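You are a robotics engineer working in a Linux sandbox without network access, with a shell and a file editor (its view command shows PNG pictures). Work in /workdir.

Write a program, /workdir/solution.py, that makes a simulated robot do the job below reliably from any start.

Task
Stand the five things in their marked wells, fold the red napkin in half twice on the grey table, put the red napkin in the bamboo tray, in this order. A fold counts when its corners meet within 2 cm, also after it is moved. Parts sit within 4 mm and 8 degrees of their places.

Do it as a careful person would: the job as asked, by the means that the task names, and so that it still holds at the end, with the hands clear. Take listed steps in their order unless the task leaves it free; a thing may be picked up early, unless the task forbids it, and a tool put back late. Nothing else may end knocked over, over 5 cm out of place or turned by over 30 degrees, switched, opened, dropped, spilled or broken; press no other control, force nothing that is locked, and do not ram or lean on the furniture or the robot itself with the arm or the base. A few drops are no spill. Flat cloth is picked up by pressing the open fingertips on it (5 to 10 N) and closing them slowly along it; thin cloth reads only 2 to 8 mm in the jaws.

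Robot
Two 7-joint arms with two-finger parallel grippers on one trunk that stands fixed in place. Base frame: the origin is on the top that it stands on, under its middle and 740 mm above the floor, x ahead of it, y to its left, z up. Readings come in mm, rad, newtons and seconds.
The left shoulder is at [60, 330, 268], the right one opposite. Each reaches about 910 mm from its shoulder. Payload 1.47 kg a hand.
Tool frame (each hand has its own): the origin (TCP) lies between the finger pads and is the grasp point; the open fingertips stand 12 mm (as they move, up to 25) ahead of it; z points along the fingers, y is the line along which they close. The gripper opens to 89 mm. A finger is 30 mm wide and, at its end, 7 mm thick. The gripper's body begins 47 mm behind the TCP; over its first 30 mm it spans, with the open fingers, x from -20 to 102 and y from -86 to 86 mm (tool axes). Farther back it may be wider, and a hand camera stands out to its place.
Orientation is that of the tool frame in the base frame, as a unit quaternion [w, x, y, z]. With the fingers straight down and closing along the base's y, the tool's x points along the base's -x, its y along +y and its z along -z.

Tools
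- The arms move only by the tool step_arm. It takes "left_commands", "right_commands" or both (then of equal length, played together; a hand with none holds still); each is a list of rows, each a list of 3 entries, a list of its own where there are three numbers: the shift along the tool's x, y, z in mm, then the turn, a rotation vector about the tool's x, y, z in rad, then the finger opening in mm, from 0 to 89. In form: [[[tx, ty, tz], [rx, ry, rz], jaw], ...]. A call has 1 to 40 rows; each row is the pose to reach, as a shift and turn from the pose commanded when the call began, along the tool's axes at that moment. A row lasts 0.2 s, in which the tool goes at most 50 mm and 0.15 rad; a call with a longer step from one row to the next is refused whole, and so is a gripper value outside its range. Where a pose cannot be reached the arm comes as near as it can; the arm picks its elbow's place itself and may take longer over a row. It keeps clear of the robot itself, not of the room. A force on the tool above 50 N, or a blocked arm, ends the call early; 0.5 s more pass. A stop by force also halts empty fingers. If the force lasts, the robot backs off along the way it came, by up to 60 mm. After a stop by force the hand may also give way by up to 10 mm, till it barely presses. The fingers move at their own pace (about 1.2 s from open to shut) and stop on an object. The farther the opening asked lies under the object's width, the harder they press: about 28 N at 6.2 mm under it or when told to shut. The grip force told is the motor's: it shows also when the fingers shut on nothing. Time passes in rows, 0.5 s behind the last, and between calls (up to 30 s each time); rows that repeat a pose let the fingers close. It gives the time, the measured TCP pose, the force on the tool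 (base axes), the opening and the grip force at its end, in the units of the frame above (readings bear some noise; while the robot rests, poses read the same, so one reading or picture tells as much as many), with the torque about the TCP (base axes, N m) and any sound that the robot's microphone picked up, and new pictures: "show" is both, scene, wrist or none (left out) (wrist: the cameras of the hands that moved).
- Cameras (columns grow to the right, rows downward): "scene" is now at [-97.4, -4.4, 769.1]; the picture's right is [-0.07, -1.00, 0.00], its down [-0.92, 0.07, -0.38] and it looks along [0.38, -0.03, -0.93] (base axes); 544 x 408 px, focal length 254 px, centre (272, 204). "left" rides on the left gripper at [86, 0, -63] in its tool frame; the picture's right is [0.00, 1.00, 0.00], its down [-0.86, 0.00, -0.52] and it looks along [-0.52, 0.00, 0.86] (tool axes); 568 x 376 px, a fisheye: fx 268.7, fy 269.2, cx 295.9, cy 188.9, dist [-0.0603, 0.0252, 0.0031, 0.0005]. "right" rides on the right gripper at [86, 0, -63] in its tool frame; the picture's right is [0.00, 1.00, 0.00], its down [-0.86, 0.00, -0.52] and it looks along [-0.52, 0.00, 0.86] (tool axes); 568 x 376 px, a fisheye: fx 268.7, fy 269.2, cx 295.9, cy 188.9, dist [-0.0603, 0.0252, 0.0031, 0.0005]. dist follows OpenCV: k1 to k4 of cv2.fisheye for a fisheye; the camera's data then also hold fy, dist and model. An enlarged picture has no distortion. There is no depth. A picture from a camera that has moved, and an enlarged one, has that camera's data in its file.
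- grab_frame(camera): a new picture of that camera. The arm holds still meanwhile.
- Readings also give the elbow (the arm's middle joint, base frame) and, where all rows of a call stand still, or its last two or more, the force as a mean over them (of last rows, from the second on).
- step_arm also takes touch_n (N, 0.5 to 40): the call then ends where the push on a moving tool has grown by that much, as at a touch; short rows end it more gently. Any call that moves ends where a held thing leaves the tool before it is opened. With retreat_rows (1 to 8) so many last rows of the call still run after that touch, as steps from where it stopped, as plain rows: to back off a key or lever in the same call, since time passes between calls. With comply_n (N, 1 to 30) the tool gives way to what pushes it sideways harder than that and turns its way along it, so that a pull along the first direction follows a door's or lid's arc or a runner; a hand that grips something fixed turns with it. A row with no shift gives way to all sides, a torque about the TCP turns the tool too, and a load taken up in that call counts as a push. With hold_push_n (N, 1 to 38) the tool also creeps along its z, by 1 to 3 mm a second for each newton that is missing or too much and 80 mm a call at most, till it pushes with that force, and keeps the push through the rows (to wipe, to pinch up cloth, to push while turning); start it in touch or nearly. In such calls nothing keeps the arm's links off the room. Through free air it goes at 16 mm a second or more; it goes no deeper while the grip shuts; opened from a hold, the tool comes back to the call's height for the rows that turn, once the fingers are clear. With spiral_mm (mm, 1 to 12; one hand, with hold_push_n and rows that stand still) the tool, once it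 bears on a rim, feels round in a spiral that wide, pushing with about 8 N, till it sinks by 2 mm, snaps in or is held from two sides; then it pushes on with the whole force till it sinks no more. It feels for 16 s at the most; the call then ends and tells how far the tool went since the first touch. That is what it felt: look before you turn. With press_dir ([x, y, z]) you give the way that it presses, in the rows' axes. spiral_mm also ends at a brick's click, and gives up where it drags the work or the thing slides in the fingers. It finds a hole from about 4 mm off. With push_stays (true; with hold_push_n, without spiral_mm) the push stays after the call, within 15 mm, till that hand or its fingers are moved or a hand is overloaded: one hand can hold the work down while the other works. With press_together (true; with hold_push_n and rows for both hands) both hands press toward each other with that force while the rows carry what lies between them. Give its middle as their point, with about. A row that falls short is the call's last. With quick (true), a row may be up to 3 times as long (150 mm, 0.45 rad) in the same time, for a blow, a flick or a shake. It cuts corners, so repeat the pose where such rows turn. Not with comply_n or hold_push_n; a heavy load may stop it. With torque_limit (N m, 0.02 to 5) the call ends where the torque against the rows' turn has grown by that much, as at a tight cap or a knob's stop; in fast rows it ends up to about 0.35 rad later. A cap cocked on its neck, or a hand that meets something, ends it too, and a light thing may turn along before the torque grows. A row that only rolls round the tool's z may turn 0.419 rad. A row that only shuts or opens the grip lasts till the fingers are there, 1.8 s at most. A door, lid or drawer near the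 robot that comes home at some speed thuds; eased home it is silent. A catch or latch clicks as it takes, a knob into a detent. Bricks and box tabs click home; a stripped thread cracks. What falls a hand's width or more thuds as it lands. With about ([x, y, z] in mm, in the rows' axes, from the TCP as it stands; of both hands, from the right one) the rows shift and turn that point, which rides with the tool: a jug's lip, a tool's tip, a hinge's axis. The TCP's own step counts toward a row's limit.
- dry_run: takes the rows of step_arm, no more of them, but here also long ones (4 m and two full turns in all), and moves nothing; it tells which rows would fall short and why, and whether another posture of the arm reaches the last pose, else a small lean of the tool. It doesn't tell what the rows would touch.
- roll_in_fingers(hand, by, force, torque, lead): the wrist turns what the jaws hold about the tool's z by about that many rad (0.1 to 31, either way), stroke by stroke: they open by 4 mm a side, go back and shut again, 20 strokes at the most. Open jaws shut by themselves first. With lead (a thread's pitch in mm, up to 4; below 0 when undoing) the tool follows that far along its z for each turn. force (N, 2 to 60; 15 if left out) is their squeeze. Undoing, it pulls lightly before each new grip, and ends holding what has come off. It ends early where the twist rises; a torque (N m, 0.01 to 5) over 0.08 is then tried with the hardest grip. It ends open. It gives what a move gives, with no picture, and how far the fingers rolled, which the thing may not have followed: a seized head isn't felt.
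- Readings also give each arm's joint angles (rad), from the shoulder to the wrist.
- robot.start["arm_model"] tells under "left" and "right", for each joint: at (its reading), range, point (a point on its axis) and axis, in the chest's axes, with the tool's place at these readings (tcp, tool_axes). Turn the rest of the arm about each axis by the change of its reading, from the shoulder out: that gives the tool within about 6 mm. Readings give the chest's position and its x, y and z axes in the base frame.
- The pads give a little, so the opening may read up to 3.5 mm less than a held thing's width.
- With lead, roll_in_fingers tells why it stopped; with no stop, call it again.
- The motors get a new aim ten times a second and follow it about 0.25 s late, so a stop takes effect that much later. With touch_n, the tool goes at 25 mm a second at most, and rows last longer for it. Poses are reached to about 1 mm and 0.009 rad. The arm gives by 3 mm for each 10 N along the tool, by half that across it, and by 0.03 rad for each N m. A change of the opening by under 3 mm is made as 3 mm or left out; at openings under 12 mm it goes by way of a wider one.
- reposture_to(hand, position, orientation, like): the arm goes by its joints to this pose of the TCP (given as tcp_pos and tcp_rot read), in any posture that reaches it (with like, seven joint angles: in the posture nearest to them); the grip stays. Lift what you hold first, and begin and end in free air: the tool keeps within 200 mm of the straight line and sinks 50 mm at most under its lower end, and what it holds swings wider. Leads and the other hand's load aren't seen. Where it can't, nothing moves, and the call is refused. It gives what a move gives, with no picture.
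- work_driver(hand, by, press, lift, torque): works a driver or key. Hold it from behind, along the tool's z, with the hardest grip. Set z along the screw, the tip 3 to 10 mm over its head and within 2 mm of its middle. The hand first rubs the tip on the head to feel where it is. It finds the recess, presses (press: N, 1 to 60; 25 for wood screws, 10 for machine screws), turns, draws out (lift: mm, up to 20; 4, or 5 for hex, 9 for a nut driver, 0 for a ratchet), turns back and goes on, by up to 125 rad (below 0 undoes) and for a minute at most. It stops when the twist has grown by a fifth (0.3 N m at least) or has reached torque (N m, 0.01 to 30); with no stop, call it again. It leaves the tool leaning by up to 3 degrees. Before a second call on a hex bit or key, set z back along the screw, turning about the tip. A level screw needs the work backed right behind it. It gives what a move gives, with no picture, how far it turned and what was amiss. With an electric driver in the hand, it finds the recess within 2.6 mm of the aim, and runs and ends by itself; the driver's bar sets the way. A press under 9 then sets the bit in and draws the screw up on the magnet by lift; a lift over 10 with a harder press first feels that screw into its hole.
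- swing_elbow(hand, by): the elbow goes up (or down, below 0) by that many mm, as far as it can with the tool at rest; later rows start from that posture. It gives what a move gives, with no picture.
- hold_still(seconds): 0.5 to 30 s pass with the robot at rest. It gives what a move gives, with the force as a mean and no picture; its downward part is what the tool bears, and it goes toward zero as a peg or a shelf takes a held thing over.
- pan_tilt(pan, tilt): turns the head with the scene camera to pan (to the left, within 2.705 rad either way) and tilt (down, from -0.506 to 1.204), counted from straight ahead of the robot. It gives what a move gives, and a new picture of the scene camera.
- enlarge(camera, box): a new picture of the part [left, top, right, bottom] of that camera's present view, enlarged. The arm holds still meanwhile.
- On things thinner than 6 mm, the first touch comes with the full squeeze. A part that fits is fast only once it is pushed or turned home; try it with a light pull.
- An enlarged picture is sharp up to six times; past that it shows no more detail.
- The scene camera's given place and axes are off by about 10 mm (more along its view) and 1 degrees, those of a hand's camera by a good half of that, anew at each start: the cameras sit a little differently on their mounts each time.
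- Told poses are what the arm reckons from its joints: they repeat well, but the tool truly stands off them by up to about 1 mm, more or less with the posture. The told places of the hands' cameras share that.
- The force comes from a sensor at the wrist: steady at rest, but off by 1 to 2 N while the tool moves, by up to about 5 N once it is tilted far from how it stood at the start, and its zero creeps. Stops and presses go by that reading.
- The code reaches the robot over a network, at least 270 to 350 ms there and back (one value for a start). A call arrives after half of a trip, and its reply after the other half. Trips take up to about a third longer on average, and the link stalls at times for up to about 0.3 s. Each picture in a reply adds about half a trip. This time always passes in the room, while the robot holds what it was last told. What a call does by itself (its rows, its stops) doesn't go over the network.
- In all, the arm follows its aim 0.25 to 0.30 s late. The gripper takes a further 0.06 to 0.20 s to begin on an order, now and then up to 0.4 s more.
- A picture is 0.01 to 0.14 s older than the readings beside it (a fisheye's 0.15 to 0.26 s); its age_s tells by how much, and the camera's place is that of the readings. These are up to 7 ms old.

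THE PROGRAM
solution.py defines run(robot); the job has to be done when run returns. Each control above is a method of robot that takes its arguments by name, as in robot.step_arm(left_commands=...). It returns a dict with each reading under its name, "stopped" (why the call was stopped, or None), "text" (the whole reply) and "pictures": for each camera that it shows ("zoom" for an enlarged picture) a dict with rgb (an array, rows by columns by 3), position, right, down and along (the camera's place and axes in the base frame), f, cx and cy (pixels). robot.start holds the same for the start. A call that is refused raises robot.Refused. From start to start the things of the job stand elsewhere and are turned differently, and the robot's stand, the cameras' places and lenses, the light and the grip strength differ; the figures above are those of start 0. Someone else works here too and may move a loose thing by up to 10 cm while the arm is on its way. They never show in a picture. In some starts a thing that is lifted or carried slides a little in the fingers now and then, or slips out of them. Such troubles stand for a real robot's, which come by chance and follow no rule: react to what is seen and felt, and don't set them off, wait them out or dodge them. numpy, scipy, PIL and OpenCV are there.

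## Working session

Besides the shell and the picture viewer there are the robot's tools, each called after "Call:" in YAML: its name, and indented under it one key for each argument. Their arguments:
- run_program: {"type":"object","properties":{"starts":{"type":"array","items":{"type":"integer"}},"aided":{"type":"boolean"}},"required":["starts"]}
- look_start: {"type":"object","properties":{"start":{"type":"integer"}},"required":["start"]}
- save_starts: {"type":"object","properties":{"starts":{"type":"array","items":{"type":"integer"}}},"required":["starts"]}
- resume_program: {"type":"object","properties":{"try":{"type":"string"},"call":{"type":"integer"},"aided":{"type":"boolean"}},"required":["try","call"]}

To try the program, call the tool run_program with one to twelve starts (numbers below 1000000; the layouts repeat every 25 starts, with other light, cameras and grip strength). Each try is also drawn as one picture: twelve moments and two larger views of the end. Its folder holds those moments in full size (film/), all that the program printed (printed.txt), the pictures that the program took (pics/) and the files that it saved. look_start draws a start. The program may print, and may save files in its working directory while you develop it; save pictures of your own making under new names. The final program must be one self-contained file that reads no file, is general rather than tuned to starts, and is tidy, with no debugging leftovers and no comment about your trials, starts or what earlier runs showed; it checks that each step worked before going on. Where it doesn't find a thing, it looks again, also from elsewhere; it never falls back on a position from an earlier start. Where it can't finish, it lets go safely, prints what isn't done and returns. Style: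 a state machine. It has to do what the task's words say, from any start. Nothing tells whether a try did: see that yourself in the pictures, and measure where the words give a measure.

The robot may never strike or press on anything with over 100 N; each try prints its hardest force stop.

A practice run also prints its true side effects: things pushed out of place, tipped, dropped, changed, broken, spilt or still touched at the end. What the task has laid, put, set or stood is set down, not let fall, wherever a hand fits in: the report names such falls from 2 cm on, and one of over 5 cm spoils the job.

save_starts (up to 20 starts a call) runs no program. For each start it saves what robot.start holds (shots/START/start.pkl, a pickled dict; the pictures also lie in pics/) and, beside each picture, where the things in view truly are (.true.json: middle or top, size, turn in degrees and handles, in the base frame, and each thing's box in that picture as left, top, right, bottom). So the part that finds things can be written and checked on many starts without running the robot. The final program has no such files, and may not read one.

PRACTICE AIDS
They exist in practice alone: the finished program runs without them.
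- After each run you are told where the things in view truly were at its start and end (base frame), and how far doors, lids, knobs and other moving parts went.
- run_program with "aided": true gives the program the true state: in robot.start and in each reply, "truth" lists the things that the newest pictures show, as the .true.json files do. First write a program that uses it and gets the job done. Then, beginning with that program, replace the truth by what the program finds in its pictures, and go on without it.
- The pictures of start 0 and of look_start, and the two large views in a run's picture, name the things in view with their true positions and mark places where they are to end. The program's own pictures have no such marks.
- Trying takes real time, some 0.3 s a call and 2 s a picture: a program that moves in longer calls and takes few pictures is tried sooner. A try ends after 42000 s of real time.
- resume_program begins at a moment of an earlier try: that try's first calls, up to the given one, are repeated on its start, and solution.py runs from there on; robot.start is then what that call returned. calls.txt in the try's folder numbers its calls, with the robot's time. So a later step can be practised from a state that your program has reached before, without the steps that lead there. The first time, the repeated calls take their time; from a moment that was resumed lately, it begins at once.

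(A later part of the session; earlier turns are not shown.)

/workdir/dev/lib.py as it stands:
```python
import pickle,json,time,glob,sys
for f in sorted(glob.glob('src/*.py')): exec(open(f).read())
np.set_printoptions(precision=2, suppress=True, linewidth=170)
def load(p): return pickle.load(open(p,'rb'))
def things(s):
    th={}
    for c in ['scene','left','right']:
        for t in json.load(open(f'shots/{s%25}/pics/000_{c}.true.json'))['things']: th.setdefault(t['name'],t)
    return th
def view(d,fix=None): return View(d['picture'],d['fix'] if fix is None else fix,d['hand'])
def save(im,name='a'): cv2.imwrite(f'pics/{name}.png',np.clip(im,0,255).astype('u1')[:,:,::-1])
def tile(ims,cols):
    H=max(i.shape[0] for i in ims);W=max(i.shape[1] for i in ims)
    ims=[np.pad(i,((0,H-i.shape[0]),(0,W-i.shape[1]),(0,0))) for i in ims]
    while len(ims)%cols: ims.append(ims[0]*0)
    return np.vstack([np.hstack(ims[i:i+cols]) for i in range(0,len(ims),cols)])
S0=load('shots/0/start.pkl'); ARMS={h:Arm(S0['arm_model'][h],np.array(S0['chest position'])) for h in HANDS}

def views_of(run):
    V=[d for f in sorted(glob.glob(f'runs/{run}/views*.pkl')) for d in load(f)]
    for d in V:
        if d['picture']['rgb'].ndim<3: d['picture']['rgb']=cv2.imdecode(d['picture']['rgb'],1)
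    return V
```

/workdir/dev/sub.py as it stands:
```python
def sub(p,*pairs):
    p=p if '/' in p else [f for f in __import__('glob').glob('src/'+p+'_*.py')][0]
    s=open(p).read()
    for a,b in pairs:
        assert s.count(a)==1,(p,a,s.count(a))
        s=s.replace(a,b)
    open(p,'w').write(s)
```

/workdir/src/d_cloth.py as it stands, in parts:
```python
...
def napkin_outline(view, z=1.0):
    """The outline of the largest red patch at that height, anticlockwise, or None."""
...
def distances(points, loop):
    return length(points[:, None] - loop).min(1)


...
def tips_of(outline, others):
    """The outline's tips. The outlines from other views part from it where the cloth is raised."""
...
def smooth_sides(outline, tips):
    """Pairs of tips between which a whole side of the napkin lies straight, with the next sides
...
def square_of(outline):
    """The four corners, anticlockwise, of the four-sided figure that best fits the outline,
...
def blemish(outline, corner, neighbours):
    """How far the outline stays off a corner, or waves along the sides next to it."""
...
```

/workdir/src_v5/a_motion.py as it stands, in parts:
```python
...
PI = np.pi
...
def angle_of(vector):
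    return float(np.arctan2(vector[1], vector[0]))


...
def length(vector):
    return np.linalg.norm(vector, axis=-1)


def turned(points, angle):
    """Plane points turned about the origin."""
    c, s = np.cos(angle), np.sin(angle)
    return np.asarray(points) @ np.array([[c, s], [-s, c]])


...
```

```bash
cd /workdir && python3 - <<'E'
import re,glob,ast,numpy as np
def P(l): 
    v=[np.array(ast.literal_eval(x)) for x in re.findall(r'\[[-\d., ]+\]',l[l.index('|l'):])]; u=(v[0]-v[2]); u/=np.linalg.norm(u)
    return f"span {np.linalg.norm(v[0]-v[2]):.1f} T {(v[3]-v[1])@u/2:.1f}"
k=0
for d in sorted(glob.glob('runs/064_*')):
    C=[l for l in open(d+'/calls.log') if l[0].isdigit()]
    for i,l in enumerate(C):
        if "'touch_n': 2.5" in l and '|l' in l and '|r' in l and '|r' in C[i+1] and '|l' in C[i+1] and '|l' in C[i-1] and '|r' in C[i-1] and 'hold_push' in C[i-3]:
            print(d[5:],'pinched',P(C[i-2]),'| lifted',P(C[i-1]),'| felt',P(l),l.split('gf')[-1][5:45].strip(),'| laid',P(C[i+1])); k+=1
            if k>30: raise SystemExit
E
```

```text
064_start59 pinched span 167.0 T -0.0 | lifted span 159.0 T -0.5 | felt span 199.8 T 1.3 stopped in row 13 (left hand): the force | laid span 200.5 T -0.6
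064_start59 pinched span 217.8 T -0.1 | lifted span 213.6 T -0.2 | felt span 238.9 T 1.5 stopped in row 8 (right hand): the force | laid span 234.1 T -0.5
064_start59 pinched span 219.7 T 0.2 | lifted span 214.8 T -0.2 | felt span 240.1 T 1.4 stopped in row 8 (right hand): the force | laid span 238.3 T -0.2
064_start59 pinched span 214.7 T 0.3 | lifted span 211.1 T 0.1 | felt span 239.6 T 0.1 None | laid span 231.9 T 0.0
064_start59 pinched span 174.1 T -0.6 | lifted span 169.6 T -0.2 | felt span 188.6 T 1.1 stopped in row 8 (left hand): the force | laid span 185.4 T -0.4
064_start59 pinched span 223.6 T 0.3 | lifted span 219.9 T 0.4 | felt span 241.7 T 1.7 stopped in row 4 (left hand): the force | laid span 231.7 T 0.1
064_start59 pinched span 174.5 T -0.2 | lifted span 171.8 T -0.1 | felt span 182.6 T 1.9 stopped in row 6 (right hand): the forc | laid span 177.2 T 1.0
064_start59 pinched span 215.7 T -0.2 | lifted span 212.8 T -0.5 | felt span 239.0 T 1.4 stopped in row 8 (left hand): the force | laid span 234.3 T -0.7
064_start59 pinched span 219.8 T -0.1 | lifted span 215.6 T -0.2 | felt span 240.2 T 1.6 stopped in row 8 (right hand): the force | laid span 236.8 T -0.3
064_start59 pinched span 171.9 T -0.2 | lifted span 168.9 T -0.7 | felt span 188.5 T 1.1 stopped in row 8 (right hand): the force | laid span 183.9 T -0.3
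064_start60 pinched span 138.1 T 0.1 | lifted span 135.6 T 0.1 | felt span 188.8 T 1.2 stopped in row 17 (left hand): the forc | laid span 184.8 T 0.1
064_start60 pinched span 217.6 T 0.1 | lifted span 216.0 T 0.2 | felt span 242.4 T 1.9 None | laid span 233.8 T -0.2
064_start60 pinched span 137.6 T 0.4 | lifted span 134.7 T 1.2 | felt span 140.2 T 2.6 stopped in row 4 (left hand): the force | laid span 136.7 T 2.0
064_start60 pinched span 203.0 T 0.4 | lifted span 191.4 T 0.1 | felt span 243.4 T 1.7 None | laid span 244.1 T 1.4
064_start60 pinched span 146.4 T 0.6 | lifted span 142.1 T 0.8 | felt span 170.6 T 2.7 stopped in row 10 (left hand): the force | laid span 165.4 T 1.2
064_start60 pinched span 193.6 T 0.6 | lifted span 185.9 T 0.3 | felt span 230.3 T 2.5 stopped in row 14 (right hand): the forc | laid span 229.6 T 1.5
064_start60 pinched span 170.2 T 0.7 | lifted span 167.0 T 0.6 | felt span 189.0 T 1.9 stopped in row 8 (left hand): the force | laid span 186.5 T 0.6
064_start60 pinched span 175.9 T 0.2 | lifted span 171.8 T 0.6 | felt span 188.2 T 2.2 stopped in row 7 (left hand): the force | laid span 182.1 T 0.4
064_start60 pinched span 142.8 T 0.6 | lifted span 135.7 T 0.6 | felt span 151.9 T 2.5 stopped in row 7 (left hand): the force | laid span 151.2 T 0.7
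064_start61 pinched span 138.0 T 0.3 | lifted span 138.2 T -0.5 | felt span 223.1 T 1.2 stopped in row 24 (left hand): the forc | laid span 217.3 T 0.4
064_start61 pinched span 219.4 T 0.2 | lifted span 218.8 T 0.1 | felt span 243.4 T 1.8 stopped in row 4 (left hand): the force | laid span 233.1 T 0.0
064_start61 pinched span 145.0 T 0.2 | lifted span 144.2 T -0.4 | felt span 199.6 T 2.1 stopped in row 17 (right hand): the forc | laid span 191.0 T 1.4
064_start61 pinched span 182.8 T 0.6 | lifted span 178.1 T 0.3 | felt span 187.2 T 1.6 stopped in row 5 (left hand): the force | laid span 187.2 T 0.7Traceback (most recent call last):
  File "<stdin>", line 10, in <module>
  File "<stdin>", line 3, in P
IndexError: list index out of range
```

```bash
cd /workdir && grep -n -B8 -A3 "steps farther" runs/064_start60/log.txt | cut -c1-260; n=$(grep -B8 "steps farther" runs/064_start60/log.txt | grep STATE | tail -1 | awk '{print $5}'); awk -v n=$n '$1==n{p=1} p&&c++<16' runs/064_start60/calls.log | cut -c1-330; grep -n "TRAY_OPEN\|TRAY_SIZE\|^WELLS\|TRAY_FLOOR =\|WELL_TOP =" src/b*.py src/c*.py | head
```

```text
147-   feel True [([237.5, -261.9, 347.2], -1.9, [2.1, -0.4, 0.4]), ([425.4, -271.8, 349.5], -1.0, [-2.2, 0.3, 0.6])]
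148-STATE survey_napkin 1120.0 call 481
149-   TRUE [[258, 91, 1], [515, 75, 25], [425, -113, 3], [276, -178, 1]] 0.72 top 40.0 max 349.0
150-   square [[215, 93], [230, -212], [474, -194], [512, 110]] sides [298. 305. 245. 306.] stray 28.7 area 0.74 front 500.29999999999995
151-STATE spread 1135.6 call 491
152-   pinch y {'left': ([240.0, 59.0], 0.0, 'corner', 0, 37), 'right': ([242.0, -128.0], 0.2, 'corner', 3, 61)}
153-   pinched [3.2, 2.3]
154-   feel True [([270.7, 101.9, 350.4], 0.1, [2.6, -0.1, 0.2]), ([422.6, 100.3, 350.6], 0.4, [-2.3, 0.9, 0.5])]
155:Trouble: row 1 steps farther than a row can; nothing moved
156-STATE recover 1173.8 call 505
157-STATE lay_down 1173.8 call 505
158-   feel False [([232.2, 22.6, 41.0], -0.5, [1.0, -0.3, 0.7]), ([383.1, 17.7, 42.2], 0.7, [-0.9, 0.6, 1.1])]
491 grab_frame {'camera': 'right'} real 6281
492 step_arm {'right_commands': 21} real 6297 t=1142.3 |r [246.5, -115.8, 179.7] F[-0.9, 0.4, 1.0] gap 43.7 gf 0.1 None
493 step_arm {'right_commands': 1} real 6299 t=1143.4 |r [243.1, -125.3, 174.2] F[-0.8, 0.4, 0.8] gap 43.7 gf 0.1 None
494 reposture_to {'hand': 'left', 'position': [239.88108828869497, 58.7007788541507, 173.50010453445907]} real 6310 t=1147.8 |l [239.8, 58.5, 173.5] F[0.8, -0.3, 0.3] gap 55.7 gf 0.2 None
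495 step_arm {'left_commands': 1} real 6314 t=1149.3 |l [240.1, 58.6, 173.5] F[0.9, -0.4, 0.3] gap 43.7 gf 0.0 None
496 dry_run {'left_commands': 14, 'right_commands': 14} real 6315
497 hold_still {'seconds': 0.5} real 6319 t=1151.0  None
498 grab_frame {'camera': 'right'} real 6321
499 step_arm {'left_commands': 5, 'right_commands': 5} real 6328 t=1153.6 |l [240.0, 59.3, 33.3] F[0.7, -0.3, -0.1] gap 43.7 gf 0.0 |r [241.0, -127.6, 33.6] F[-0.7, 0.6, 0.6] gap 43.7 gf 0.0 None
500 step_arm {'left_commands': 21, 'right_commands': 21, 'hold_push_n': 6.0} real 6377 t=1158.7 |l [240.8, 35.3, 26.5] F[1.3, 1.1, 7.4] gap 3.2 gf 5.7 |r [241.4, -104.9, 26.0] F[-0.8, -0.9, 7.6] gap 2.3 gf 7.6 None
501 step_arm {'left_commands': 1, 'right_commands': 1} real 6390 t=1159.7 |l [240.1, 37.1, 38.1] F[0.9, -0.4, 0.1] gap 3.2 gf 6.1 |r [240.2, -105.7, 38.0] F[-0.7, 0.8, 0.7] gap 2.3 gf 7.9 None
502 step_arm {'left_commands': 19, 'right_commands': 19} real 6446 t=1164.6 |l [288.0, 102.3, 350.0] F[0.8, -0.3, 0.1] gap 3.2 gf 5.7 |r [423.7, 99.5, 350.0] F[-0.3, 1.3, 0.4] gap 2.3 gf 7.6 None
503 step_arm {'left_commands': 18, 'right_commands': 18, 'touch_n': 2.5} real 6471 t=1166.8 |l [270.7, 101.9, 350.4] F[2.6, -0.1, 0.2] gap 3.2 gf 6.4 |r [422.6, 100.3, 350.6] F[-2.3, 0.9, 0.5] gap 2.3 gf 7.5 stopped in row 7 (left hand): the force on the tool changed by as much as was asked; the commanded pose now lies on the ro
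      > stopped in row 7 (left hand): the force on the tool changed by as much as was asked; the commanded pose now lies on the row's line, as far along as the tool got
504 step_arm {'left_commands': 16, 'right_commands': 16} real 6513 t=1170.9 |l [276.6, -237.3, 36.2] F[0.7, -0.5, 0.9] gap 3.2 gf 5.5 |r [427.5, -245.8, 38.7] F[-0.6, 0.9, 0.8] gap 2.3 gf 8.6 None
505 step_arm {'left_commands': 6, 'right_commands': 6} real 6552 t=1173.8 |l [276.8, -240.4, 36.4] F[0.7, -0.5, 0.6] gap 3.2 gf 5.4 |r [427.4, -245.4, 38.0] F[-0.7, 0.9, 0.9] gap 2.3 gf 8.0 None
src/b_vision.py:114:TRAY_SIZE = np.array([300.0, 258.0])
src/b_vision.py:116:TRAY_FLOOR = 5.0
src/b_vision.py:117:TRAY_OPEN = np.array([[-64.0, -123.0], [144.0, 123.0]])    # the open part, from the tray's middle
src/b_vision.py:118:WELL_TOP = 21.5
src/b_vision.py:119:WELLS = np.array([[-112.0, y] for y in (-100.0, -54.0, -6.0, 39.0, 90.0)])
src/b_vision.py:130:    return (np.abs(turned(places - tray[:2], -tray[2])) - TRAY_SIZE / 2).max(-1)
```

```bash
cd /workdir && cat > dev/t68.py <<'E'
# smooth-side candidates of each state, with the truth about their corners
exec(open('dev/lib.py').read())
import re
class Fake:
    start=S0; Refused=RuntimeError
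D=[d for f in sys.argv[1:] for d in load(f'pics/surv{f}.pkl')]
C=[]
for d in D:
    if d['true'] is None: continue
    a,o,b=d['outlines']; tips=tips_of(o,(a,b)); c=d['true']
    for stray,f,s in smooth_sides(o,tips):
        u=(s.place-f.place)/length(s.place-f.place); v=turned(u,PI/2)
        e=[length(c-np.r_[t.place,1]).min() for t in (f,s)]
        bl=[blemish(o,f.place,[s.place,f.place+v]),blemish(o,s.place,[f.place,s.place+v])]
        par=[[distances(np.roll(o,10-t.index,0)[:21],x).mean() for x in (a,b)] for t in (f,s)]
        flap=[distances(np.array([t.place+k*v for k in (120,160,200)]),o).max() for t in (f,s)]
        C.append(dict(run=d['run'],k=d['k'],side=['front','left ','back ','right'][int(round(angle_of(-v)/(PI/2)))%4],stray=stray,e=e,bl=bl,trust=[f.trust,s.trust],w=length(s.place-f.place),par=par,flap=flap,place=[f.place,s.place]))
pickle.dump(C,open('pics/cands.pkl','wb')); print(len(C))
E
python3 dev/t68.py 057 058 060 062 064; python3 - <<'E'
import pickle,numpy as np
np.set_printoptions(precision=1,suppress=True,linewidth=170)
C=pickle.load(open('/workdir/pics/cands.pkl','rb'))
for c in C:
    if c['run'] in('064_start61','062_start53') and c['k']>3: print(c['run'][9:],c['k'],c['side'],'stray %.0f w %.0f'%(c['stray'],c['w']),'e',np.array(c['e']).round(),'bl',np.array(c['bl']).round(),'trust',np.round(c['trust'],2).tolist(),'par',np.ravel(c['par']),'flap',np.round(c['flap']))
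X=[(c['e'][i],c['bl'][i],c['trust'][i],*c['par'][i],*c['place'][i]) for c in C for i in (0,1)]; X=np.array(X)
print('good corners with low trust'); print(X[(X[:,0]<8)&(X[:,2]<0.25)][::3])
E
```

```text
468
53 4 right stray 7 w 332 e [7. 1.] bl [6. 3.] trust [0.48, 0.12] par [ 2.   2.2  1.1 13.8] flap [14.  6.]
53 4 back  stray 22 w 340 e [31.  7.] bl [19.  9.] trust [0.23, 0.48] par [1.5 3.7 2.  2.2] flap [ 5. 31.]
53 5 left  stray 11 w 320 e [ 3. 20.] bl [1. 4.] trust [0.7, 0.66] par [1.8 1.5 1.4 2.1] flap [1. 5.]
53 5 front stray 4 w 333 e [3. 3.] bl [4. 2.] trust [0.35, 0.7] par [1.5 5.3 1.8 1.5] flap [5. 2.]
53 6 right stray 23 w 329 e [19. 15.] bl [ 5. 17.] trust [0.52, 0.09] par [2.2 2.6 1.9 6.3] flap [13. 16.]
53 6 left  stray 5 w 330 e [2. 3.] bl [3. 4.] trust [0.65, 0.62] par [1.7 1.1 1.5 1.9] flap [5. 2.]
53 7 back  stray 9 w 331 e [4. 3.] bl [3. 6.] trust [0.59, 0.51] par [1.4 2.  2.3 2.7] flap [6. 9.]
53 7 right stray 8 w 336 e [3. 4.] bl [5. 4.] trust [0.51, 0.36] par [2.3 2.7 1.7 5. ] flap [2. 6.]
53 7 front stray 16 w 326 e [ 4. 10.] bl [ 4. 10.] trust [0.36, 0.2] par [1.7 5.  2.4 2. ] flap [ 9. 17.]
53 7 left  stray 17 w 326 e [10.  4.] bl [9. 5.] trust [0.2, 0.59] par [2.4 2.  1.4 2. ] flap [22. 17.]
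53 8 left  stray 12 w 320 e [15. 20.] bl [2. 6.] trust [0.72, 0.29] par [2.  1.2 2.9 4.4] flap [ 1. 15.]
53 8 front stray 16 w 317 e [ 2. 15.] bl [5. 4.] trust [0.42, 0.72] par [1.2 4.8 2.  1.2] flap [ 2. 14.]
53 8 right stray 8 w 330 e [5. 2.] bl [6. 4.] trust [0.42, 0.42] par [2.8 2.5 1.2 4.8] flap [5. 6.]
53 9 back  stray 14 w 332 e [19. 39.] bl [ 7. 17.] trust [0.52, 0.16] par [1.7 2.5 5.  3.1] flap [18. 20.]
53 9 left  stray 17 w 319 e [ 3. 19.] bl [3. 8.] trust [0.69, 0.52] par [1.6 1.2 1.7 2.5] flap [10. 24.]
53 9 front stray 8 w 327 e [3. 3.] bl [5. 3.] trust [0.42, 0.69] par [1.1 4.6 1.6 1.2] flap [3. 4.]
61 7 front stray 11 w 326 e [4. 4.] bl [5. 9.] trust [0.41, 0.4] par [1.6 4.9 2.  2.3] flap [28.  7.]
61 8 left  stray 4 w 333 e [3. 5.] bl [3. 3.] trust [0.3, 0.62] par [6.2 2.2 1.5 2.2] flap [5. 3.]
61 8 back  stray 4 w 330 e [5. 6.] bl [3. 2.] trust [0.62, 0.52] par [1.5 2.2 2.2 2.9] flap [2. 7.]
61 8 front stray 16 w 329 e [23.  3.] bl [9. 6.] trust [0.11, 0.3] par [4.3 8.6 6.2 2.2] flap [20. 16.]
61 9 left  stray 22 w 337 e [ 3. 25.] bl [ 2. 14.] trust [0.38, 0.22] par [4.9 2.2 1.4 3.7] flap [12.  8.]
61 9 front stray 18 w 325 e [8. 3.] bl [12.  5.] trust [0.16, 0.38] par [3.6 6.5 4.9 2.2] flap [16. 10.]
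61 9 right stray 15 w 326 e [5. 8.] bl [ 4. 10.] trust [0.51, 0.16] par [1.6 3.3 3.6 6.5] flap [11. 20.]
61 9 back  stray 21 w 334 e [13.  5.] bl [14.  3.] trust [0.22, 0.51] par [1.6 1.8 1.6 3.3] flap [10. 10.]
61 10 front stray 6 w 334 e [2. 2.] bl [2. 5.] trust [0.38, 0.07] par [ 1.4  5.6 17.1  3. ] flap [1. 1.]
61 10 back  stray 18 w 337 e [ 5. 19.] bl [ 4. 12.] trust [0.62, 0.25] par [1.2 2.7 4.1 3.5] flap [16. 14.]
61 10 left  stray 5 w 332 e [2. 5.] bl [5. 2.] trust [0.07, 0.62] par [17.1  3.   1.2  2.7] flap [4. 2.]
61 11 left  stray 20 w 333 e [ 3. 24.] bl [ 3. 14.] trust [0.27, 0.18] par [7.2 1.9 1.4 4. ] flap [13. 13.]
61 11 right stray 15 w 332 e [4. 7.] bl [ 6. 13.] trust [0.47, 0.18] par [1.9 3.  2.  7.1] flap [15. 15.]
61 11 back  stray 18 w 330 e [12.  4.] bl [12.  4.] trust [0.24, 0.47] par [1.7 2.1 1.9 3. ] flap [12.  6.]
61 12 left  stray 8 w 333 e [2. 5.] bl [4. 5.] trust [0.03, 0.57] par [28.   2.7  1.2  3.5] flap [ 6. 22.]
61 12 right stray 18 w 320 e [58. 18.] bl [10.  6.] trust [0.22, 0.38] par [4.2 3.8 1.9 5. ] flap [32. 19.]
good corners with low trust
[[   2.     1.4    0.     1.6   30.7  497.7 -170.1]
 [   3.6    9.8    0.    53.6    3.6  525.4   38.3]
 [   6.7    6.2    0.2    5.8    2.1  488.2   91.3]
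 [   4.2    4.8    0.2    2.4    6.8  502.  -233.4]
 [   3.2    1.9    0.1    1.5   17.1  500.8 -189.4]
 [   0.9    2.8    0.2    8.9    2.   491.1   49.4]
 [   6.6    7.8    0.2    4.1    4.3  152.1  106.8]
 [   1.4    3.1    0.2    8.     2.7  500.6   85.9]
 [   2.6    6.3    0.1   18.1    1.5  477.5   88.9]
 [   3.9    3.1    0.1   20.7    2.4  475.    87.5]
 [   2.5    2.8    0.1   21.4    1.8  490.    97.5]
 [   2.1    3.4    0.    29.9    1.8  487.    93.2]
 [   3.     3.1    0.    29.5    3.2  494.    68.2]
 [   2.4    4.7    0.    31.7    2.   479.    55.9]
 [   5.2    8.7    0.1   15.7    2.4  488.8   80.6]
 [   3.9    7.1    0.1   17.8    2.3  494.2   46.6]
 [   7.5   12.     0.2    3.6    6.5  491.5 -262.7]
 [   2.1    4.7    0.1   17.1    3.   496.5   47.1]
 [   2.6    5.1    0.1   14.1    2.3  475.4   37.7]
 [   1.1    8.5    0.     1.5   53.4  492.  -183.5]
 [   5.4    4.1    0.    33.7    2.9  494.5   76.7]
 [   3.1    3.1    0.2    8.4    1.8  490.1   88.3]]
```

```bash
cd /workdir && cat > dev/t69.py <<'E'
# folded states: blemish of the loose corners against truth
exec(open('dev/lib.py').read())
import re,os
R=[]
for d in sorted(g for r in sys.argv[2:] for g in glob.glob(f'runs/{r}_*')):
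    L=open(d+'/log.txt').read().split('\n'); V=None
    for i,l in enumerate(L):
        if l.startswith('STATE '+sys.argv[1]):
            rest=L[i+1:]; st=[k for k,x in enumerate(rest) if x.startswith('STATE')]
            if not st or 'survey_napkin' not in rest[st[0]]: continue
            n=int(rest[st[0]].split()[-1]); V=V or views_of(os.path.basename(d))
            v=next((v for v in V if v['n']>n and v['tag']=='survey_napkin'),None)
            if v is None: continue
            t=[t for t in v['truth'] or [] if t['name']=='red napkin']
            if not t: continue
            c=np.array(t[0]['own_corners']); c=c[np.argsort(c[:,0])]; o=napkin_outline(view(v),2.0); q,stray=square_of(o)
            if sys.argv[1]=='fold_once':
              for pair in (c[:2],c[2:]):
                k=length(q-pair[:,:2].mean(0)).argmin(); R.append((length(pair[0]-pair[1]),f"{d[5:]} {'near' if pair[0,0]<300 else 'far '} blem {blemish(o,q[k],q[[k-1,k-3]]):.1f} stray {stray:.1f} sides {length(q-np.roll(q,1,0)).round()}"))
            else:
                k=length(q-c[:,:2].mean(0)).argmin(); R.append((length(c[:,None]-c).max(),f"{d[5:]} blem {blemish(o,q[k],q[[k-1,k-3]]):.1f} stray {stray:.1f} sides {length(q-np.roll(q,1,0)).round()}"))
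for e,s in sorted(R)[::-1]: print(round(e),s)
E
python3 dev/t69.py fold_once 058 060 062 064; echo; python3 dev/t69.py fold_again 058 060 062 064
```

```text
43 062_start49 far  blem 13.9 stray 13.8 sides [350. 172. 329. 151.]
30 064_start69 far  blem 5.1 stray 7.5 sides [338. 169. 331. 167.]
29 062_start49 near blem 12.0 stray 13.8 sides [350. 172. 329. 151.]
29 064_start64 far  blem 11.7 stray 11.6 sides [336. 166. 334. 167.]
25 064_start59 near blem 19.1 stray 19.1 sides [342. 164. 334. 167.]
25 064_start59 far  blem 19.4 stray 19.0 sides [342. 168. 334. 162.]
21 060_start43 near blem 17.2 stray 16.7 sides [347. 164. 341. 166.]
18 064_start61 near blem 31.3 stray 22.9 sides [ 80. 324. 193. 305.]
18 060_start43 far  blem 3.3 stray 16.7 sides [347. 164. 341. 166.]
17 064_start65 far  blem 12.3 stray 27.9 sides [167. 272.  71. 218.]
17 062_start56 near blem 9.9 stray 8.8 sides [163. 331. 167. 341.]
17 062_start58 far  blem 8.3 stray 7.7 sides [342. 168. 333. 165.]
17 064_start65 near blem 9.6 stray 27.9 sides [167. 272.  71. 218.]
16 058_start16 near blem 8.8 stray 8.8 sides [339. 168. 335. 167.]
15 064_start64 near blem 11.3 stray 11.6 sides [336. 166. 334. 167.]
13 064_start60 near blem 12.0 stray 11.9 sides [162. 331. 168. 344.]
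12 060_start45 far  blem 7.1 stray 8.1 sides [339. 168. 335. 166.]
11 062_start51 far  blem 8.1 stray 7.6 sides [343. 169. 333. 165.]
10 062_start55 near blem 8.7 stray 7.7 sides [338. 166. 334. 166.]
10 064_start67 far  blem 6.3 stray 8.6 sides [341. 164. 328. 167.]
10 058_start9 far  blem 5.2 stray 4.9 sides [339. 169. 338. 166.]
10 064_start70 far  blem 3.9 stray 5.9 sides [338. 168. 335. 164.]
10 064_start63 far  blem 7.2 stray 6.8 sides [344. 169. 333. 165.]
9 062_start58 near blem 2.9 stray 7.7 sides [342. 168. 333. 165.]
9 062_start54 far  blem 6.3 stray 6.7 sides [344. 170. 332. 165.]
9 060_start36 far  blem 5.5 stray 5.4 sides [337. 168. 332. 168.]
9 064_start68 near blem 5.7 stray 5.7 sides [338. 166. 333. 167.]
8 058_start19 near blem 3.1 stray 4.6 sides [337. 169. 336. 165.]
8 064_start70 near blem 5.5 stray 5.9 sides [338. 168. 335. 164.]
8 064_start67 near blem 8.6 stray 8.6 sides [341. 164. 328. 167.]
8 060_start36 near blem 5.3 stray 5.3 sides [337. 166. 328. 165.]
8 062_start51 near blem 4.0 stray 7.6 sides [343. 169. 333. 165.]
8 060_start37 far  blem 8.6 stray 8.2 sides [340. 167. 333. 165.]
7 064_start59 near blem 6.5 stray 19.0 sides [342. 168. 334. 162.]
7 064_start63 near blem 6.1 stray 6.8 sides [344. 169. 333. 165.]
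7 062_start55 far  blem 2.7 stray 7.7 sides [338. 166. 334. 166.]
7 062_start52 near blem 3.8 stray 8.1 sides [343. 170. 334. 165.]
7 064_start60 far  blem 6.2 stray 11.9 sides [162. 331. 168. 344.]
6 062_start52 far  blem 8.6 stray 8.1 sides [343. 170. 334. 165.]
6 064_start61 far  blem 9.9 stray 22.9 sides [ 80. 324. 193. 305.]
6 062_start54 near blem 6.7 stray 6.7 sides [344. 170. 332. 165.]
6 058_start19 far  blem 4.7 stray 4.6 sides [337. 169. 336. 165.]
6 062_start47 far  blem 5.8 stray 5.7 sides [338. 168. 334. 166.]
6 060_start42 far  blem 3.9 stray 5.6 sides [342. 168. 335. 166.]
6 064_start68 far  blem 3.9 stray 5.7 sides [338. 166. 333. 167.]
6 062_start47 near blem 5.7 stray 5.7 sides [338. 168. 334. 166.]
5 064_start59 far  blem 7.7 stray 19.1 sides [342. 164. 334. 167.]
5 058_start0 near blem 5.7 stray 5.7 sides [334. 166. 334. 164.]
5 064_start69 near blem 7.5 stray 7.5 sides [338. 169. 331. 167.]
5 058_start16 far  blem 4.8 stray 8.8 sides [339. 168. 335. 167.]
5 062_start56 far  blem 5.5 stray 8.8 sides [163. 331. 167. 341.]
5 058_start13 far  blem 6.1 stray 5.7 sides [338. 168. 335. 165.]
4 064_start65 far  blem 8.2 stray 13.4 sides [341. 161. 316. 168.]
4 064_start62 near blem 6.9 stray 6.9 sides [340. 169. 335. 167.]
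4 060_start42 near blem 5.6 stray 5.6 sides [342. 168. 335. 166.]
4 060_start36 near blem 4.4 stray 5.4 sides [337. 168. 332. 168.]
4 058_start13 near blem 4.9 stray 5.7 sides [338. 168. 335. 165.]
4 060_start36 far  blem 4.2 stray 5.3 sides [337. 166. 328. 165.]
4 058_start9 near blem 4.6 stray 4.9 sides [339. 169. 338. 166.]
4 060_start37 near blem 5.2 stray 8.2 sides [340. 167. 333. 165.]
3 060_start45 near blem 8.1 stray 8.1 sides [339. 168. 335. 166.]
3 064_start65 near blem 9.0 stray 13.4 sides [341. 161. 316. 168.]
3 062_start48 near blem 6.4 stray 7.2 sides [338. 168. 336. 165.]
2 060_start41 near blem 7.9 stray 7.9 sides [341. 169. 336. 166.]
2 062_start48 far  blem 7.4 stray 7.2 sides [338. 168. 336. 165.]
2 058_start0 far  blem 5.4 stray 5.7 sides [334. 166. 334. 164.]
1 064_start62 far  blem 6.2 stray 6.9 sides [340. 169. 335. 167.]
1 060_start41 far  blem 6.3 stray 7.9 sides [341. 169. 336. 166.]

321 060_start36 blem 3.3 stray 11.0 sides [327. 167. 322. 166.]
319 060_start36 blem 3.7 stray 3.7 sides [166. 301. 165. 308.]
46 060_start36 blem 6.5 stray 8.7 sides [171. 166. 167. 172.]
32 064_start64 blem 2.6 stray 7.0 sides [165. 175. 172. 167.]
29 064_start69 blem 5.0 stray 5.0 sides [168. 166. 170. 168.]
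24 058_start19 blem 2.9 stray 7.1 sides [171. 154. 173. 173.]
18 064_start63 blem 6.1 stray 6.1 sides [172. 166. 165. 172.]
15 064_start67 blem 4.6 stray 6.0 sides [173. 169. 170. 170.]
14 064_start70 blem 2.6 stray 4.0 sides [171. 170. 170. 170.]
14 064_start60 blem 2.1 stray 4.4 sides [170. 170. 167. 170.]
13 062_start51 blem 4.9 stray 3.0 sides [169. 168. 167. 171.]
13 062_start58 blem 2.5 stray 3.4 sides [167. 167. 171. 167.]
12 062_start47 blem 4.3 stray 6.1 sides [169. 173. 171. 170.]
12 062_start56 blem 4.1 stray 5.0 sides [168. 172. 170. 169.]
12 060_start45 blem 5.4 stray 5.4 sides [170. 172. 167. 169.]
12 062_start48 blem 1.5 stray 3.5 sides [166. 167. 169. 172.]
11 064_start62 blem 3.6 stray 5.6 sides [175. 169. 168. 169.]
11 062_start54 blem 2.8 stray 4.9 sides [173. 170. 166. 170.]
10 062_start52 blem 2.9 stray 4.8 sides [168. 168. 168. 172.]
10 064_start68 blem 2.5 stray 2.9 sides [169. 167. 169. 170.]
9 062_start55 blem 2.9 stray 2.9 sides [169. 168. 171. 170.]
8 058_start13 blem 4.0 stray 3.8 sides [168. 167. 167. 171.]
7 058_start9 blem 4.6 stray 5.5 sides [167. 165. 172. 167.]
6 060_start41 blem 2.8 stray 4.2 sides [168. 168. 169. 171.]
6 058_start0 blem 3.4 stray 3.8 sides [168. 168. 170. 170.]
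5 060_start42 blem 3.9 stray 4.0 sides [170. 169. 167. 170.]
4 060_start37 blem 3.8 stray 5.4 sides [168. 168. 168. 171.]
```

```bash
cd /workdir && python3 - <<'E'
import pickle,numpy as np
C=pickle.load(open('/workdir/pics/cands.pkl','rb'))
y=np.array([max(c['e'])>12 for c in C]); print(len(C),y.mean())
def auc(s): s=np.array(s); return (s[y][:,None]>s[~y]).mean().round(3)
st=np.array([c['stray'] for c in C]); bl=np.minimum(np.array([c['bl'] for c in C]),30); w=np.array([c['w'] for c in C]); par=np.array([c['par'] for c in C]).min(2); fl=np.array([c['flap'] for c in C])
print('stray',auc(st),'bl',auc(bl.max(1)),'w',auc(-w),'par',auc(par.max(1)),'flap',auc(fl.max(1)))
from scipy.optimize import minimize
F=np.c_[st,bl.max(1),np.maximum(0,330-w),par.max(1),np.minimum(fl.max(1),40),np.ones(len(C))]
for cols in ([0,1,2,3,4,5],[0,2,5],[0,2,3,5],[1,2,3,5],[0,1,2,5]):
    G=F[:,cols]; r=minimize(lambda b:np.logaddexp(0,-(2*y-1)*(G@b)).sum(),np.zeros(len(cols))); print(cols,r.x.round(2),auc(G@r.x),round(r.fun))
E
```

```text
468 0.30982905982905984
stray 0.858 bl 0.818 w 0.644 par 0.691 flap 0.749
[0, 1, 2, 3, 4, 5] [ 0.13  0.17  0.16  0.83  0.01 -6.21] 0.895 182
[0, 2, 5] [ 0.25  0.1  -4.02] 0.863 208
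[0, 2, 3, 5] [ 0.23  0.12  0.86 -6.08] 0.889 187
[1, 2, 3, 5] [ 0.33  0.22  0.87 -5.78] 0.886 189
[0, 1, 2, 5] [ 0.15  0.19  0.13 -4.24] 0.869 201
```

```bash
cd /workdir && cp -r src src_v6 && cat dev/sub.py && python3 - <<'E'
import sys; sys.path.insert(0,'dev')
from sub import sub
sub('d',
("parallax = np.mean([distances(near[10:31], other).mean() for other in others])",
 "parallax = min(distances(near[10:31], other).mean() for other in others)"),
("max(arrival[2], departure[2]) / 1.2, parallax / 2])","max(arrival[2], departure[2]) / 1.2, parallax / 1.6])"),
)
E
python3 dev/t68.py 057 058 060 062 064; python3 - <<'E'
import pickle,numpy as np
C=pickle.load(open('/workdir/pics/cands.pkl','rb'))
y=np.array([max(c['e'])>12 for c in C]); print(len(C),y.mean())
def auc(s): s=np.array(s); return (s[y][:,None]>s[~y]).mean().round(3)
st=np.array([c['stray'] for c in C]); bl=np.minimum(np.array([c['bl'] for c in C]),30); w=np.array([c['w'] for c in C]); tr=np.array([c['trust'] for c in C]); fl=np.array([c['flap'] for c in C])
from scipy.optimize import minimize
F=np.c_[st,bl.max(1),np.maximum(0,330-w),tr.min(1),np.minimum(fl.max(1),40),np.ones(len(C))]
for cols in ([0,1,2,3,4,5],[0,3,5],[0,2,3,5],[2,3,5],[3,5]):
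    G=F[:,cols]; r=minimize(lambda b:np.logaddexp(0,-(2*y-1)*(G@b)).sum(),np.zeros(len(cols))); print(cols,r.x.round(2),auc(G@r.x),round(r.fun))
print(np.percentile(tr.min(1)[~y],[5,25,50,75]).round(2),np.percentile(tr.min(1)[y],[25,50,75,95]).round(2))
E
```

```text
def sub(p,*pairs):
    p=p if '/' in p else [f for f in __import__('glob').glob('src/'+p+'_*.py')][0]
    s=open(p).read()
    for a,b in pairs:
        assert s.count(a)==1,(p,a,s.count(a))
        s=s.replace(a,b)
    open(p,'w').write(s)
468
468 0.30982905982905984
[0, 1, 2, 3, 4, 5] [ 0.1   0.07  0.17 -7.49  0.03 -0.63] 0.9 177
[0, 3, 5] [ 0.21 -7.23 -0.69] 0.885 185
[0, 2, 3, 5] [ 0.18  0.14 -7.58 -0.47] 0.899 180
[2, 3, 5] [  0.23 -10.27   2.49] 0.869 198
[3, 5] [-10.33   2.96] 0.822 216
[0.23 0.38 0.46 0.53] [0.19 0.26 0.35 0.55]
```

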